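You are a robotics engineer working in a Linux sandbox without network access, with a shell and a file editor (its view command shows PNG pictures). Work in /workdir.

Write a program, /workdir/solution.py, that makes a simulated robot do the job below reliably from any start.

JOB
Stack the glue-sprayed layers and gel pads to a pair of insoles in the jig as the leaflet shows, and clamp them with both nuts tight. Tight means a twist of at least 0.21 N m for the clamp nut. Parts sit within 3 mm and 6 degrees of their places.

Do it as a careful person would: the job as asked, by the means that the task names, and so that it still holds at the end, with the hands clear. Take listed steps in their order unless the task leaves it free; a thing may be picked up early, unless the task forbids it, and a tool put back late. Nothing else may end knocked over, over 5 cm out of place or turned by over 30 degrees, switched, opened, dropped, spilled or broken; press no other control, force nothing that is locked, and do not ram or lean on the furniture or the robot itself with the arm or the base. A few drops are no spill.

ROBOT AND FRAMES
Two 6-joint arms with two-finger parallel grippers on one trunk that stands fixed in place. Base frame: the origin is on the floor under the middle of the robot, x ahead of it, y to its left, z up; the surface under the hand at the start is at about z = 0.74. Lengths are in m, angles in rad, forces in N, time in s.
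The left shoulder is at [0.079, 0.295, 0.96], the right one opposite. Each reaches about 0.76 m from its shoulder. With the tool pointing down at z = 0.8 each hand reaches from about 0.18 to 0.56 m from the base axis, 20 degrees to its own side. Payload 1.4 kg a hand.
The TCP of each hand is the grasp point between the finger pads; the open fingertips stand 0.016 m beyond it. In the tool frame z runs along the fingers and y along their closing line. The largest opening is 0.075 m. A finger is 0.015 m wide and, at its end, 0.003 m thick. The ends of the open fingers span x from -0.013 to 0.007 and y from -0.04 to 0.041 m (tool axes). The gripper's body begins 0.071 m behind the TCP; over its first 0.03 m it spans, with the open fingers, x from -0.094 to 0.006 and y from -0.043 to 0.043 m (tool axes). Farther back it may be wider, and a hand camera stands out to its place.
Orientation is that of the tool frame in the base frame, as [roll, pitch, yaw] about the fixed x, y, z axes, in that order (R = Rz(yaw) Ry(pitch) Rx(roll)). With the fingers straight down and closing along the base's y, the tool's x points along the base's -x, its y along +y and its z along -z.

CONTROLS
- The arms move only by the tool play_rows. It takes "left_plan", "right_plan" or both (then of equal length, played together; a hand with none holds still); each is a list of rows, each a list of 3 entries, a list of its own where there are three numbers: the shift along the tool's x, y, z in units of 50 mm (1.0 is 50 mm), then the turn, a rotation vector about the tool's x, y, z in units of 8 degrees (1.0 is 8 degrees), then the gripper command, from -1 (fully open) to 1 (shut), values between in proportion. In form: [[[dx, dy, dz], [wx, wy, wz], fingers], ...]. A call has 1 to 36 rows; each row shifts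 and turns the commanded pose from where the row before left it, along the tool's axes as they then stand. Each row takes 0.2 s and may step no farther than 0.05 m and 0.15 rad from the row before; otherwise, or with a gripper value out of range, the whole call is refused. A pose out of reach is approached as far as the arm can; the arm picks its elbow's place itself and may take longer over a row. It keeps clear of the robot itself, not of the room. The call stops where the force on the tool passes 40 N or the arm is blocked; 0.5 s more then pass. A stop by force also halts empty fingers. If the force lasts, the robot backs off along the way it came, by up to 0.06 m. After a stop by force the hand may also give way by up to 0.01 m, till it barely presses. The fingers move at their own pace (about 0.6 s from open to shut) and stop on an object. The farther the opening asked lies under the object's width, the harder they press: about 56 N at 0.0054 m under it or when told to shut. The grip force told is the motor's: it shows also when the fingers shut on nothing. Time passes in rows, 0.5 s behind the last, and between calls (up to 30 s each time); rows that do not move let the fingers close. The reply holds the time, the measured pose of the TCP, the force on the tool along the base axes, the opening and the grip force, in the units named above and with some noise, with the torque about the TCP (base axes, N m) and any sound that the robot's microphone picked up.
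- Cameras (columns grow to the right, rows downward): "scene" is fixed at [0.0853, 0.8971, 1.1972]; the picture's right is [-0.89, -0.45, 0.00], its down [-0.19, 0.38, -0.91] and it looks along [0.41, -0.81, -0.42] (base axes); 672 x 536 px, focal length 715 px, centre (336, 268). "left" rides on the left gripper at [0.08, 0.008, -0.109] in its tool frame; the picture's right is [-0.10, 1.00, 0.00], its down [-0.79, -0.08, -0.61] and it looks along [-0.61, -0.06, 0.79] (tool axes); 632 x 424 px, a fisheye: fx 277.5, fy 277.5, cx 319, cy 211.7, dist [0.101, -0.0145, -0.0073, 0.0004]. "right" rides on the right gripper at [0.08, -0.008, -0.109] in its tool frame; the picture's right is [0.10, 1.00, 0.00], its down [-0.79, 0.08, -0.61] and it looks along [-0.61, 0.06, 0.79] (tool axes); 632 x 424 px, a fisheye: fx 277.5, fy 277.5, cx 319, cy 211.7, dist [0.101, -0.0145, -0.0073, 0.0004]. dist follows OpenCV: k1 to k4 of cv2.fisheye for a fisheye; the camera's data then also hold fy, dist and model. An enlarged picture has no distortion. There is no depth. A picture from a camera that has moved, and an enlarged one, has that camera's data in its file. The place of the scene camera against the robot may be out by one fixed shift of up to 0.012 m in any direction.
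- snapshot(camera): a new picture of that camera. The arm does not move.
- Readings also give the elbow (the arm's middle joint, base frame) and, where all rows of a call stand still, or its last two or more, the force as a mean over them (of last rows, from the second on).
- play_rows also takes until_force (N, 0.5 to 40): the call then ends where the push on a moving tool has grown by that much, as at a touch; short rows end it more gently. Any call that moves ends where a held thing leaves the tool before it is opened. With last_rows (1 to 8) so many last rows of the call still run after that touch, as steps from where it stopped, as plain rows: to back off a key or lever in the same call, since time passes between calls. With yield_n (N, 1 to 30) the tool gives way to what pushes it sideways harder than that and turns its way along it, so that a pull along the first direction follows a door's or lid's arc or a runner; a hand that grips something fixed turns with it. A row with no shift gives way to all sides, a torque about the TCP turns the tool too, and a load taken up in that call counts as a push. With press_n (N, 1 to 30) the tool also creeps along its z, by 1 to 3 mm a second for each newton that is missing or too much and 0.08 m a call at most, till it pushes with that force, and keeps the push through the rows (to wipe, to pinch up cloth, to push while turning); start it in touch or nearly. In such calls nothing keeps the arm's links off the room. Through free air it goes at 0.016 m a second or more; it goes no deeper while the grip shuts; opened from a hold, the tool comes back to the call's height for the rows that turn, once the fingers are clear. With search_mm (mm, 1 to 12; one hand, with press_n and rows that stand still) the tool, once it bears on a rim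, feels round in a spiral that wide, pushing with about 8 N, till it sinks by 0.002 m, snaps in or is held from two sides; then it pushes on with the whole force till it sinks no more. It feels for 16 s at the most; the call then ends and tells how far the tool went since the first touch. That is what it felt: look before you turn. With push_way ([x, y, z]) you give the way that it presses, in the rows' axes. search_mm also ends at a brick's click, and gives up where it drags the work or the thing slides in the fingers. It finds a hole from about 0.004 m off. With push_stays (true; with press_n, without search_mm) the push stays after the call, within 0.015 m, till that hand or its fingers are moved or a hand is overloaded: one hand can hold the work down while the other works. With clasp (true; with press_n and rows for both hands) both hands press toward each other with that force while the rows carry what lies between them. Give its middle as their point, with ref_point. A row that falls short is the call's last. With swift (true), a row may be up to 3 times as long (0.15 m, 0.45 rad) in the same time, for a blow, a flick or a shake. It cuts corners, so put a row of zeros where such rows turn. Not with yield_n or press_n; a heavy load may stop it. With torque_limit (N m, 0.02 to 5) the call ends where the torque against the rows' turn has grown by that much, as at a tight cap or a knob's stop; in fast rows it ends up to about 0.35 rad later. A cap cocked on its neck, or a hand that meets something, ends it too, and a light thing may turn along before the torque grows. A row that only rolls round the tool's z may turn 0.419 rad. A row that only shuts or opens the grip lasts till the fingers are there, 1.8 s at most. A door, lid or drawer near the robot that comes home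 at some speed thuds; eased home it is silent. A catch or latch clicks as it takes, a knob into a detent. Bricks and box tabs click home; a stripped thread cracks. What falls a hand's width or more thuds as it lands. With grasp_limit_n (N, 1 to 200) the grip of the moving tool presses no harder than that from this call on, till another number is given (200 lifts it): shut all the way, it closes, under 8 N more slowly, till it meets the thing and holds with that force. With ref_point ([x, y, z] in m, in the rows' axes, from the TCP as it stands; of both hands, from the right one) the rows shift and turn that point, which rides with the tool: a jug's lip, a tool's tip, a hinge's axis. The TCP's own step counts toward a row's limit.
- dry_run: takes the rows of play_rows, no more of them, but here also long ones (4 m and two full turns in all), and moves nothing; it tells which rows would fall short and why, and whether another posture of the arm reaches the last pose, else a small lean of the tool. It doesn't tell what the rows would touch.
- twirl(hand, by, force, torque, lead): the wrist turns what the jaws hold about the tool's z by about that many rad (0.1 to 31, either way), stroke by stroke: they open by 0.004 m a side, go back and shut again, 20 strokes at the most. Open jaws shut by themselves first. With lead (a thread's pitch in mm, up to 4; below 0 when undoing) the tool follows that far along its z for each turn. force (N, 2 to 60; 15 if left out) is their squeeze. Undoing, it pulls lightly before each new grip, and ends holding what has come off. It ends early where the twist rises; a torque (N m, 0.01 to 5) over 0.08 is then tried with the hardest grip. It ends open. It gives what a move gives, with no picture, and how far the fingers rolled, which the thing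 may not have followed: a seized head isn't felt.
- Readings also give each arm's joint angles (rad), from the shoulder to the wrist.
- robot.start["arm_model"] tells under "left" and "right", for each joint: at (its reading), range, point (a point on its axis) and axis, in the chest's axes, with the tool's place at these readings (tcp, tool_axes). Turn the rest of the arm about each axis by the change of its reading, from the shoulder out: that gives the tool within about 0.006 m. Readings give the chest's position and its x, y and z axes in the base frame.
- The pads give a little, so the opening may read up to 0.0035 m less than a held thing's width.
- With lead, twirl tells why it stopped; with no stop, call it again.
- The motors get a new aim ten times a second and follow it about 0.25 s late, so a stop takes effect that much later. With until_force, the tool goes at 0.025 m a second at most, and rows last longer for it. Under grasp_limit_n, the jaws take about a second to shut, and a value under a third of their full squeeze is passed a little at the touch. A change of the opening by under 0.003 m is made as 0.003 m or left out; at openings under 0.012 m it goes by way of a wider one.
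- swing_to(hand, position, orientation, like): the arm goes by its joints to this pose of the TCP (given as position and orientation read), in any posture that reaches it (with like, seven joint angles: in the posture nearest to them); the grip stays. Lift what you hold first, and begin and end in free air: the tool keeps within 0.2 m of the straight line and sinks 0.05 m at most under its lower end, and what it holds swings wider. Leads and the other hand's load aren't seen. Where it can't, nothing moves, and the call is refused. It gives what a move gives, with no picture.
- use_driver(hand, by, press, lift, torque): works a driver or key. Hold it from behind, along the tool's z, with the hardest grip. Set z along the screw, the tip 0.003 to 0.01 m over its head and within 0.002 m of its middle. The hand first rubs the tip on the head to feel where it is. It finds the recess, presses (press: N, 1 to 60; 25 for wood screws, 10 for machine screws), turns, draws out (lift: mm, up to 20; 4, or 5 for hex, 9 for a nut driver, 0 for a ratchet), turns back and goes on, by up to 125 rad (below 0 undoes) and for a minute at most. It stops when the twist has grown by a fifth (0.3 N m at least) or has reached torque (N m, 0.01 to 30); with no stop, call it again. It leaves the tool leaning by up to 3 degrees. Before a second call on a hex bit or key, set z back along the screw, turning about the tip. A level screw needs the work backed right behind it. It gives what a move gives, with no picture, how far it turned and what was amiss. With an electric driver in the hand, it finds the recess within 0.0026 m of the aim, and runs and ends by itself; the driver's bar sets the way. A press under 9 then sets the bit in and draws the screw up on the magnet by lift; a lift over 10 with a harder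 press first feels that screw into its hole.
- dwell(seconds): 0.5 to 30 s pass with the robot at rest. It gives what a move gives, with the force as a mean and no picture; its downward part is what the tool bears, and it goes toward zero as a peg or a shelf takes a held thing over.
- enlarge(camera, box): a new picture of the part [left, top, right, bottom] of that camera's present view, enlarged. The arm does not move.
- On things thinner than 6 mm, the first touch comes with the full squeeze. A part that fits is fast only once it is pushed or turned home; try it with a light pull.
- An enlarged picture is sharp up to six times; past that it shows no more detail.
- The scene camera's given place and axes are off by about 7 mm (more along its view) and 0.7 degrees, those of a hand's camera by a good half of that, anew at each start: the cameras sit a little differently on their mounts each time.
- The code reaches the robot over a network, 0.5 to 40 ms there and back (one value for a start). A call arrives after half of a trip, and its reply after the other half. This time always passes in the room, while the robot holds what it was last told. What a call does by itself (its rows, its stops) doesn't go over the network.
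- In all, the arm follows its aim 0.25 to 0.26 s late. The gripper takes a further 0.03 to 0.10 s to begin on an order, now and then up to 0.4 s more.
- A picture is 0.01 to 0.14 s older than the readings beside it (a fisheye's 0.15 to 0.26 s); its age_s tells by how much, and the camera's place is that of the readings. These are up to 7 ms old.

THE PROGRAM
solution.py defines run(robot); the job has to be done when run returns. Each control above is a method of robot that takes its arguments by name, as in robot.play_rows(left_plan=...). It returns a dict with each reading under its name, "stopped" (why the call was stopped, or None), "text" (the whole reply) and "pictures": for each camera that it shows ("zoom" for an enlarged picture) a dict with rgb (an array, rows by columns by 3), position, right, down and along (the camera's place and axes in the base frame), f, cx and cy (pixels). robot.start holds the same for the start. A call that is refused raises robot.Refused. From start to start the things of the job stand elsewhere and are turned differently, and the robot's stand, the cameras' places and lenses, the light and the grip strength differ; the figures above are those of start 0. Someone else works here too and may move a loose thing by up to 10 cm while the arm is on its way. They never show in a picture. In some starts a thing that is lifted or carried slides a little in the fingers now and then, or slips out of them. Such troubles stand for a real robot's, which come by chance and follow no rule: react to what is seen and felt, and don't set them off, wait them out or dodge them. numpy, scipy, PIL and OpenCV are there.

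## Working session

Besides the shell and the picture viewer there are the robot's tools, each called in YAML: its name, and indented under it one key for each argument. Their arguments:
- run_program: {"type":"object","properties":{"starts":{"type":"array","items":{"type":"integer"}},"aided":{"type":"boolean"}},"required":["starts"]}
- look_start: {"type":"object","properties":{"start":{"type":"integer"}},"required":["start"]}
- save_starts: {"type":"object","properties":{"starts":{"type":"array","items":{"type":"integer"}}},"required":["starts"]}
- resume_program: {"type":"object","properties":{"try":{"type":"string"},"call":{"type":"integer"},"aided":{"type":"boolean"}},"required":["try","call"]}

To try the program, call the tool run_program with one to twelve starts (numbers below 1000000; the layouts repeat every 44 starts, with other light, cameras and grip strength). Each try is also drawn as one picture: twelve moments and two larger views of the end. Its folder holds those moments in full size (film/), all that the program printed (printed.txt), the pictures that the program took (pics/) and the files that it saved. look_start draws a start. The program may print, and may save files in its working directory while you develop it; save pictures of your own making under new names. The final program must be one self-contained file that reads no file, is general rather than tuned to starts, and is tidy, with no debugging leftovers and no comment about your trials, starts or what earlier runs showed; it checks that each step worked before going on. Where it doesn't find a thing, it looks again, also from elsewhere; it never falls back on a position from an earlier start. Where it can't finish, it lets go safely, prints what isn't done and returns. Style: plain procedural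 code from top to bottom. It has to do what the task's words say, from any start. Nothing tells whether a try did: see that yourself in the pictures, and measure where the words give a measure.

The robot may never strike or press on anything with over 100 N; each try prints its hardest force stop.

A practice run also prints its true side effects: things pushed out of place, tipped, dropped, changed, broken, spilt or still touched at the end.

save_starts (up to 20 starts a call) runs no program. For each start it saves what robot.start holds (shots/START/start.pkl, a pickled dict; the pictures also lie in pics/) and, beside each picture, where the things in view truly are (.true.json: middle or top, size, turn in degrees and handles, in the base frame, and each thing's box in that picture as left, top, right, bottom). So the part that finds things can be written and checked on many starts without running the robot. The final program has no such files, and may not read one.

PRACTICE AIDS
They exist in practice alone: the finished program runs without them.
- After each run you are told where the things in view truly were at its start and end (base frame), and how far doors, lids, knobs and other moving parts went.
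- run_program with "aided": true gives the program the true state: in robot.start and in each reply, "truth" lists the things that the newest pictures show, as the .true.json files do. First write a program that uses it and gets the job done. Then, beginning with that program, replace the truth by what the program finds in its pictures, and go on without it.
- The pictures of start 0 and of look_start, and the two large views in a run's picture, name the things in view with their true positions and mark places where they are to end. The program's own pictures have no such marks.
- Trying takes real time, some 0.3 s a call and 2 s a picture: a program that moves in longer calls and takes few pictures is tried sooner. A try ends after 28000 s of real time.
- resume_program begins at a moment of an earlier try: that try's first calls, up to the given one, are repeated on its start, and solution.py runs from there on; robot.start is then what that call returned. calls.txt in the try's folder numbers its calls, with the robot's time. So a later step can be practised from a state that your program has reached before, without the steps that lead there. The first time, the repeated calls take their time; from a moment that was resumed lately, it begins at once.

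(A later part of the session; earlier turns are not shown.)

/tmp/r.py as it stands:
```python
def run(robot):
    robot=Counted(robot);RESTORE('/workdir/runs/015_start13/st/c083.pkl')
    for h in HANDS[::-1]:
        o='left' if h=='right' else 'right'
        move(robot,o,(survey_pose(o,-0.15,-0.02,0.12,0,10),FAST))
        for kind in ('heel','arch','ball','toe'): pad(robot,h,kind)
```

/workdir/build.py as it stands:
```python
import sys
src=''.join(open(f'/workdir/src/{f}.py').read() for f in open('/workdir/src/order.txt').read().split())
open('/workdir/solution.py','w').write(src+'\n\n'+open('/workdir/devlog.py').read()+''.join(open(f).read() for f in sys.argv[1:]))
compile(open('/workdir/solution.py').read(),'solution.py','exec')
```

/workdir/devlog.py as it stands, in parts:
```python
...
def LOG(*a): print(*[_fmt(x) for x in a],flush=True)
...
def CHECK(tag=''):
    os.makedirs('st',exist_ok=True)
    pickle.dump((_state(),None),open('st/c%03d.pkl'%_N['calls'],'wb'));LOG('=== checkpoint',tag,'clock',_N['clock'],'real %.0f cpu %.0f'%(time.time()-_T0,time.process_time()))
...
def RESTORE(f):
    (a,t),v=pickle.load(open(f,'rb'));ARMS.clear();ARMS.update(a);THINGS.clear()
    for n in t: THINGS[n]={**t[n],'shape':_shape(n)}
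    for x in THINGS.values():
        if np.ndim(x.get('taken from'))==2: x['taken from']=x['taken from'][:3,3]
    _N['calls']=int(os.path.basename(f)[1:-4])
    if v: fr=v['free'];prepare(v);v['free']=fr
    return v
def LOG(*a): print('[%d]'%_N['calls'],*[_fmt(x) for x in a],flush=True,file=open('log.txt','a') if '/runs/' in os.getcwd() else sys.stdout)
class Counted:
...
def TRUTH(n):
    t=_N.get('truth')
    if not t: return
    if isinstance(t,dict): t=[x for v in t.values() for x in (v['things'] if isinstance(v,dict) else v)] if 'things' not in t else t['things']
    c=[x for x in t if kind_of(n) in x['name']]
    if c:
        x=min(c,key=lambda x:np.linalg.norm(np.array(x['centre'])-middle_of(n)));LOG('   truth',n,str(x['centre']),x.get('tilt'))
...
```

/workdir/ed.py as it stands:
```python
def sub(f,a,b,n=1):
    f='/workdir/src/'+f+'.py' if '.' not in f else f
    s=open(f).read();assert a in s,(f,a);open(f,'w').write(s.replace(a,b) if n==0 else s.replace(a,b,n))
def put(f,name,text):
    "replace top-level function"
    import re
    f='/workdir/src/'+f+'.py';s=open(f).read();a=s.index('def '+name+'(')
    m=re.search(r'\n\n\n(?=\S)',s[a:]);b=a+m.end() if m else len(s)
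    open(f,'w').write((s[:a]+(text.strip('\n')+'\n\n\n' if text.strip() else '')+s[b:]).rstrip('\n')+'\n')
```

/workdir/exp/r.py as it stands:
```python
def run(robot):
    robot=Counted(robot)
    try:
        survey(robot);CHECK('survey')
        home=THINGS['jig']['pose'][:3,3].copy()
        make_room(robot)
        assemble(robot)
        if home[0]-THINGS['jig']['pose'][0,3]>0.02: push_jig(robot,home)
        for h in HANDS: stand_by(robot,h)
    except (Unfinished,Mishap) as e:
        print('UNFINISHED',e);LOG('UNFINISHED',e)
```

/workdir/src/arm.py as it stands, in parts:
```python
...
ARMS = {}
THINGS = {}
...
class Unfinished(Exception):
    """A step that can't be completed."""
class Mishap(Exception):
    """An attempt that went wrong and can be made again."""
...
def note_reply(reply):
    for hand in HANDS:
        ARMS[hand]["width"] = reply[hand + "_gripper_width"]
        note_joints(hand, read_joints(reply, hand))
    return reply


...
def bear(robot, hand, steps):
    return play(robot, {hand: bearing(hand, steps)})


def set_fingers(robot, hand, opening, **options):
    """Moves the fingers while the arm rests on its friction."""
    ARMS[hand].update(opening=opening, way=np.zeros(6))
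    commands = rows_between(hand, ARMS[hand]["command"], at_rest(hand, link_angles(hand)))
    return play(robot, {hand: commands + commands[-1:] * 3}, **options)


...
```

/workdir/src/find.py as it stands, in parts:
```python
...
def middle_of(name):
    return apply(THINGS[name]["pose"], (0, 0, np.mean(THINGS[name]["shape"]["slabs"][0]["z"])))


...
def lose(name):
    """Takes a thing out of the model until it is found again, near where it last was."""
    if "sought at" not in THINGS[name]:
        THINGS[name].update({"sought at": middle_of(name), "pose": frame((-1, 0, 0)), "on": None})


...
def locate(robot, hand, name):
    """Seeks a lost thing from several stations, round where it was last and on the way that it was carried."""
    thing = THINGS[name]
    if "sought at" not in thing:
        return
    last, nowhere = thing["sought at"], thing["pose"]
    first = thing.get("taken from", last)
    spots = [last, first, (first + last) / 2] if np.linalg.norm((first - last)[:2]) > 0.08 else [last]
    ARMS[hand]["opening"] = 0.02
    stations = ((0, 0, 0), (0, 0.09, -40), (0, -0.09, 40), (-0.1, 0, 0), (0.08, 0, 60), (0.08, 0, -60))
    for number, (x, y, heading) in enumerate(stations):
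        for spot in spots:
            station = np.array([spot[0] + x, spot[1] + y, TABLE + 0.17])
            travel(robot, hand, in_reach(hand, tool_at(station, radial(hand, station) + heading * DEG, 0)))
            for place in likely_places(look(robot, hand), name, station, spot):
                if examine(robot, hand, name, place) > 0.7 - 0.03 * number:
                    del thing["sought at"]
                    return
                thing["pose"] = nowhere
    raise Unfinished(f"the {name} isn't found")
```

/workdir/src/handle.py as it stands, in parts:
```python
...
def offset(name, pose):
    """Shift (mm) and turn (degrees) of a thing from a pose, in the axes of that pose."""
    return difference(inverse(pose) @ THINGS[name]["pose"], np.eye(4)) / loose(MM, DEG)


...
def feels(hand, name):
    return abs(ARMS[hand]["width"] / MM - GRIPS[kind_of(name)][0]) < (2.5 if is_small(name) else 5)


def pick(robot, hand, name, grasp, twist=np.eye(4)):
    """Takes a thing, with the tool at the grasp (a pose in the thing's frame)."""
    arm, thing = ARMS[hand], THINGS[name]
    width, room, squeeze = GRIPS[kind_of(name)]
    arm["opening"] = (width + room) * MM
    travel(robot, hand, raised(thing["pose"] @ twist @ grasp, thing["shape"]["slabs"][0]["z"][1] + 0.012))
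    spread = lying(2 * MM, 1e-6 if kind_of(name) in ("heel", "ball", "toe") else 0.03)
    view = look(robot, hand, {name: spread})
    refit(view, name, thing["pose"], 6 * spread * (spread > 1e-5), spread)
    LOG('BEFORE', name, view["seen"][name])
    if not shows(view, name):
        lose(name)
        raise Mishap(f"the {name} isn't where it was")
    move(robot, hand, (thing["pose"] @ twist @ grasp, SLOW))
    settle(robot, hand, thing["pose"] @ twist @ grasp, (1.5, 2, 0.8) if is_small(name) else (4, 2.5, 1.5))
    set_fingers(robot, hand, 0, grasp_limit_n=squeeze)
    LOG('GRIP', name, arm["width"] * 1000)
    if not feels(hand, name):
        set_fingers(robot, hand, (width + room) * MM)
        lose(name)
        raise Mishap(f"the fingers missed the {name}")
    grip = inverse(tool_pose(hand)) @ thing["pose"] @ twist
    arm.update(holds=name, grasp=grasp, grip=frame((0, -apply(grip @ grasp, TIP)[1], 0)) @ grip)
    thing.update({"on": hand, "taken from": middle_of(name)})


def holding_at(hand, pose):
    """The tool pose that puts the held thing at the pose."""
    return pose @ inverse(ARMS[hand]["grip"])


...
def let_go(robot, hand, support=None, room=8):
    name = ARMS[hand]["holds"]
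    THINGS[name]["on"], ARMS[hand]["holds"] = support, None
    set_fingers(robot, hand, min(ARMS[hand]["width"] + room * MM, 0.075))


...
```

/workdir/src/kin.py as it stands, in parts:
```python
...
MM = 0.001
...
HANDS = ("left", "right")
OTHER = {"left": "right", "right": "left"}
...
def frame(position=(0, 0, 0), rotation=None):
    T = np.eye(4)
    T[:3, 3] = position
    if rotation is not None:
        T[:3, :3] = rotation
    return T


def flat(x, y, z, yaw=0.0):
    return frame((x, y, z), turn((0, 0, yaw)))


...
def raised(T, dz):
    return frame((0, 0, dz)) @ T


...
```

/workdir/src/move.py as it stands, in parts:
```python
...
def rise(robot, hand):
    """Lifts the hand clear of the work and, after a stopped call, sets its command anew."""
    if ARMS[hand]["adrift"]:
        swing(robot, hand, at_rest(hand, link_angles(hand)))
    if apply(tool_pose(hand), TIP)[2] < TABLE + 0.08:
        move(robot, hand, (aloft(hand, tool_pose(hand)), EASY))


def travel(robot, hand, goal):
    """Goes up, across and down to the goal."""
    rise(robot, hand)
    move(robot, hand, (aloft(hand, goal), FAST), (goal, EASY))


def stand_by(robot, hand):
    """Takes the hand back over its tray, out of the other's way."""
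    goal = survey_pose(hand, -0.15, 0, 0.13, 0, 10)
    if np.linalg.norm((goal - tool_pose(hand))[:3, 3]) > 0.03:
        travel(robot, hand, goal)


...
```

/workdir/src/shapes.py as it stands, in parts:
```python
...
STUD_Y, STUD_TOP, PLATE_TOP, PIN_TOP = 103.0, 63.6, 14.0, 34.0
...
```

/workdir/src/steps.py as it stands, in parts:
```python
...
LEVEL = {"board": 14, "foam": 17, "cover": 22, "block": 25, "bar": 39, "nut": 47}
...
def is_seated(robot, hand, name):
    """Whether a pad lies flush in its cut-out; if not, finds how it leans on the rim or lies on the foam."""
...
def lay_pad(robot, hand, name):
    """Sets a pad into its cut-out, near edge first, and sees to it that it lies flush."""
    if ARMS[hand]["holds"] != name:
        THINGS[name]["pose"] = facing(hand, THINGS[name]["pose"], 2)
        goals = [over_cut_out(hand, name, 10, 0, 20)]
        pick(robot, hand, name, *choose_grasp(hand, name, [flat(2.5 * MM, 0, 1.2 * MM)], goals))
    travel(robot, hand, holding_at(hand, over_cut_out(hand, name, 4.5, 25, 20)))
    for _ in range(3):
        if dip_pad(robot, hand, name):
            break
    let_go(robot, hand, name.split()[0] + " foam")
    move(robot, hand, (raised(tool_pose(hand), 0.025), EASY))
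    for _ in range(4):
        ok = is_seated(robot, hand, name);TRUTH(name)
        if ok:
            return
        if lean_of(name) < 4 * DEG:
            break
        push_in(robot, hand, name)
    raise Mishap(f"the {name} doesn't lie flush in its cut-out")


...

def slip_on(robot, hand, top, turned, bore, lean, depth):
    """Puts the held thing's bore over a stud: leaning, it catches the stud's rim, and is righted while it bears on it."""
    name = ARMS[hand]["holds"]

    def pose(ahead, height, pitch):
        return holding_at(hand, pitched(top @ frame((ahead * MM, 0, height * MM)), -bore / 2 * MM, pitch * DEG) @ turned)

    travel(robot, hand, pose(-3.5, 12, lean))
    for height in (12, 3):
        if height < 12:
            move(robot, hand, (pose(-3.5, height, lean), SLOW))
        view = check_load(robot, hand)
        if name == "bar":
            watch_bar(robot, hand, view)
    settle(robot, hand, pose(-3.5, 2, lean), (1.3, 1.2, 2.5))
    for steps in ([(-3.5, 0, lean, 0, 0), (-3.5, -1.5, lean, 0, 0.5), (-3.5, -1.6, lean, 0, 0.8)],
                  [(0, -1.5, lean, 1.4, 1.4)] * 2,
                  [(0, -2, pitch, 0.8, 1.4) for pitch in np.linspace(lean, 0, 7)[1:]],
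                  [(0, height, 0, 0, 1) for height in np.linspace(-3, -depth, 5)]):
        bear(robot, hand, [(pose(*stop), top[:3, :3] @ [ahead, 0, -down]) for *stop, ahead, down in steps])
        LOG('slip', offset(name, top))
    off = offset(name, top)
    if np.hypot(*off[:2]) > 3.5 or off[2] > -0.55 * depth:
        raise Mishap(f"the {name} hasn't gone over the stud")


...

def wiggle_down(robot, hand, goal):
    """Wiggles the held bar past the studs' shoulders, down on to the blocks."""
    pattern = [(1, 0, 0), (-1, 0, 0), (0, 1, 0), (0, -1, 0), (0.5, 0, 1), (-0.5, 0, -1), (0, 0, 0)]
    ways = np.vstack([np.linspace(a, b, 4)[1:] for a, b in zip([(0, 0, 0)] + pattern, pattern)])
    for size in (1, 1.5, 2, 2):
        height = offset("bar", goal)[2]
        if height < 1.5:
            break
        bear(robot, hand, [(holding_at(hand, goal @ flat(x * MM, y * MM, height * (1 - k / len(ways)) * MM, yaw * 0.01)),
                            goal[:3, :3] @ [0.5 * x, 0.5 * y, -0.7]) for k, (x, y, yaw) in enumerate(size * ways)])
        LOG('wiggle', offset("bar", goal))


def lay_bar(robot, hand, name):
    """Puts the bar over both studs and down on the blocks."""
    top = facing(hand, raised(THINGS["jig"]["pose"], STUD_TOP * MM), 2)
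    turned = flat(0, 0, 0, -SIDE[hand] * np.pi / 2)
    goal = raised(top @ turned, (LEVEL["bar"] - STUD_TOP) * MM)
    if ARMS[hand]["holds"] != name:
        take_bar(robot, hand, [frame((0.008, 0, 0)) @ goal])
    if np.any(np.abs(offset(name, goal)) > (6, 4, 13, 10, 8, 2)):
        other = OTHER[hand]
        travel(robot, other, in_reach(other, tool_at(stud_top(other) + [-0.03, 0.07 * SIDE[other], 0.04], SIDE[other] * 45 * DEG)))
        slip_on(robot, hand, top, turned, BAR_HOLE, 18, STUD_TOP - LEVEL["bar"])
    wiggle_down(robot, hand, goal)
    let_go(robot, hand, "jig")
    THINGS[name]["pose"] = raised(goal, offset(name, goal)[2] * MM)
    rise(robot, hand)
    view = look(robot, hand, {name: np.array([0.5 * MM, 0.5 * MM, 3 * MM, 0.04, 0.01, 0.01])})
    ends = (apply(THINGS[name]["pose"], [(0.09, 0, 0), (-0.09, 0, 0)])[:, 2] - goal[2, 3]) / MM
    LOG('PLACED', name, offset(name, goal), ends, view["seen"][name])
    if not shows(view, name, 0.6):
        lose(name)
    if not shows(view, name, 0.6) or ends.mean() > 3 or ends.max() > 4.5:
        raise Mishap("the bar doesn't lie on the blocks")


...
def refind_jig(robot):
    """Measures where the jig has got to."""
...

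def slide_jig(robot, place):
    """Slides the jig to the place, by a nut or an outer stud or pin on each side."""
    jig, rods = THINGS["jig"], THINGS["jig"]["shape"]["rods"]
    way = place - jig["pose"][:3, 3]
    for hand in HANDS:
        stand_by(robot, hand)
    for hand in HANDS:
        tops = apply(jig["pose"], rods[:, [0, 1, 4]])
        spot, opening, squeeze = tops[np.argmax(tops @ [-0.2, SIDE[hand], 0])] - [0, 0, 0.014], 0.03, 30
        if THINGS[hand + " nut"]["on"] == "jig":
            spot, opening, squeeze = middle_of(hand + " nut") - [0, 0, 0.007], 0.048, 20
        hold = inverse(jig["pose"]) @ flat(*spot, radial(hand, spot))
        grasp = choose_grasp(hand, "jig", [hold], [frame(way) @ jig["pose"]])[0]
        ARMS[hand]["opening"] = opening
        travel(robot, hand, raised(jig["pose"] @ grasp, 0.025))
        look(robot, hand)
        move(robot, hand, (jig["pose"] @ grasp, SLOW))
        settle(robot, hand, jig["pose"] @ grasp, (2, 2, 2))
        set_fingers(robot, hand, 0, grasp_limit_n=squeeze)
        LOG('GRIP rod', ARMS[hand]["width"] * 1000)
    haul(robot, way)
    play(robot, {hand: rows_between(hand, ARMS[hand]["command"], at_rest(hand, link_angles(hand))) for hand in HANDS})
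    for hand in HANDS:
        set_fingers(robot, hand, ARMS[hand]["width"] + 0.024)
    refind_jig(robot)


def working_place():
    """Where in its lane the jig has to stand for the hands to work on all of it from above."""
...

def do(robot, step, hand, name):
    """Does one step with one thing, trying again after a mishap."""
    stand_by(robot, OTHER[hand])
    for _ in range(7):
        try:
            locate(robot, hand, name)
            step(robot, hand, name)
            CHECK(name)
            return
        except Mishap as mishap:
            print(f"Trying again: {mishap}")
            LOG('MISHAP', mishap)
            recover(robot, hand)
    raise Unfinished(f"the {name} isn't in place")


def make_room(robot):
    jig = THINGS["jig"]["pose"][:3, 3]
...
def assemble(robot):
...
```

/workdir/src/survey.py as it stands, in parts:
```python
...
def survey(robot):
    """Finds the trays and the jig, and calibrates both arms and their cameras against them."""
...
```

```bash
cd /workdir && python - <<'E'
from ed import *
put('steps','wiggle_down','')
sub('steps','def slip_on(','''def wiggle_down(robot, hand, goal):
    """Wiggles the held bar or nut, where it catches on a stud's top or shoulder, down to the goal."""
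    name = ARMS[hand]["holds"]
    pattern = [(1, 0, 0), (-1, 0, 0), (0, 1, 0), (0, -1, 0), (0.5, 0, 1), (-0.5, 0, -1), (0, 0, 0)]
    ways = np.vstack([np.linspace(a, b, 4)[1:] for a, b in zip([(0, 0, 0)] + pattern, pattern)])
    for size in (1, 1.5, 2, 1.5):
        height = offset(name, goal)[2]
        if height < 2 or (size == 2 and height > 20):
            break
        bear(robot, hand, [(holding_at(hand, goal @ flat(x * MM, y * MM, max(height - 0.35 * k, 0) * MM, yaw * 0.01)),
                            goal[:3, :3] @ [0.5 * x, 0.5 * y, -0.7]) for k, (x, y, yaw) in enumerate(size * ways)])
        LOG('wiggle', offset(name, goal))
    off = offset(name, goal)
    if np.hypot(*off[:2]) > 3.5 or off[2] > 3.5:
        raise Mishap(f"the {name} hasn't gone down over the stud")


def slip_on(''')
sub('steps','''                  [(0, height, 0, 0, 1) for height in np.linspace(-3, -depth, 5)]):''','''                  [(0, height, 0, 0, 1) for height in np.linspace(-3, -min(depth, 14), 5)]):''')
sub('steps','''    off = offset(name, top)
    if np.hypot(*off[:2]) > 3.5 or off[2] > -0.55 * depth:
        raise Mishap(f"the {name} hasn't gone over the stud")
''','''    wiggle_down(robot, hand, raised(top @ turned, -depth * MM))
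''')
sub('steps','''BAR_HOLE, 18, STUD_TOP - LEVEL["bar"])
    wiggle_down(robot, hand, goal)
''','''BAR_HOLE, 18, STUD_TOP - LEVEL["bar"])
    else:
        wiggle_down(robot, hand, goal)
''')
sub('handle','"taken from": middle_of(name)','"taken from": thing["pose"]')
sub('find','first = thing.get("taken from", last)','first = thing.get("taken from", frame(last))[:3, 3]')
sub('devlog.py',"if np.ndim(x.get('taken from'))==2: x['taken from']=x['taken from'][:3,3]","if np.ndim(x.get('taken from'))==1: x['taken from']=frame(x['taken from'])")
sub('steps','''def slide_jig(robot, place):
    """Slides the jig to the place, by a nut or an outer stud or pin on each side."""
    jig, rods = THINGS["jig"], THINGS["jig"]["shape"]["rods"]
    way = place - jig["pose"][:3, 3]
    for hand in HANDS:
        stand_by(robot, hand)
    for hand in HANDS:
''','''def slide_jig(robot, first, name):
    """Slides the jig to its goal with both hands, by a nut or an outer stud or pin on each side."""
    jig, rods = THINGS[name], THINGS[name]["shape"]["rods"]
    way = jig["goal"] - jig["pose"][:3, 3]
    for hand in (first, OTHER[first]):
''')
sub('steps','''        set_fingers(robot, hand, ARMS[hand]["width"] + 0.024)
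    refind_jig(robot)
''','''        set_fingers(robot, hand, ARMS[hand]["width"] + 0.024)
    refind_jig(robot)
    if np.linalg.norm(jig["goal"] - jig["pose"][:3, 3]) > 0.025:
        raise Mishap("the jig hasn't come along")
''')
sub('steps','''        slide_jig(robot, place)
''','''        THINGS["jig"]["goal"] = place
        do(robot, slide_jig, "left", "jig")
''')
put('steps','recover','''
def recover(robot):
    """After a mishap, finds out whether the hands still have their loads."""
    note_reply(robot.dwell(seconds=1))
    for hand, arm in ARMS.items():
        name = arm["holds"]
        if name and not feels(hand, name):
            arm["holds"] = None
            lose(name)
        if not arm["holds"] and arm["opening"] == 0:
            set_fingers(robot, hand, min(arm["width"] + 0.015, 0.075))
''')
put('steps','do','''
def do(robot, step, hand, name):
    """Does one step with one thing, trying again after a mishap."""
    for attempt in range(8):
        try:
            if attempt:
                recover(robot)
            stand_by(robot, OTHER[hand])
            locate(robot, hand, name)
            step(robot, hand, name)
            CHECK(name)
            return
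        except (Mishap, robot.Refused) as mishap:
            print(f"Trying again: {mishap}")
            LOG('MISHAP', mishap)
    raise Unfinished(f"the {name} isn't in place")
''')
open('src/steps.py','a').write('''

def withdraw(robot):
    """Puts back what a hand still holds, and takes both hands clear of the work."""
    for hand, arm in ARMS.items():
        for _ in range(2):
            try:
                recover(robot)
                if arm["holds"]:
                    travel(robot, hand, holding_at(hand, raised(THINGS[arm["holds"]]["taken from"], 2 * MM)))
                    let_go(robot, hand)
                rise(robot, hand)
                if hand + " tray" in THINGS:
                    stand_by(robot, hand)
                break
            except (Mishap, Unfinished, robot.Refused) as mishap:
                print(f"The {hand} hand isn't clear yet: {mishap}")


def run(robot):
    try:
        survey(robot)
        CHECK('survey')
        home = THINGS["jig"]["pose"][:3, 3]
        make_room(robot)
        assemble(robot)
        print("The insoles are laid up and both nuts are tight.")
        if np.linalg.norm(home - THINGS["jig"]["pose"][:3, 3]) > 0.03:
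            THINGS["jig"]["goal"] = home - [0.01, 0, 0]
            do(robot, slide_jig, "left", "jig")
    except (Unfinished, Mishap, robot.Refused) as problem:
        print(f"Not done: {problem}")
        LOG('UNFINISHED', problem)
    withdraw(robot)
''')
sub('steps','ok = is_seated(robot, hand, name);TRUTH(name)\n        if ok:','if is_seated(robot, hand, name):')
open('exp/r.py','w').write('''_run=run
def run(robot):
    _run(Counted(robot));CHECK('end')
''')
E
python build.py exp/r.py; nproc; free -g | head -2
```

```text
2
               total        used        free      shared  buff/cache   available
Mem:               3           0           3           0           0           3
```

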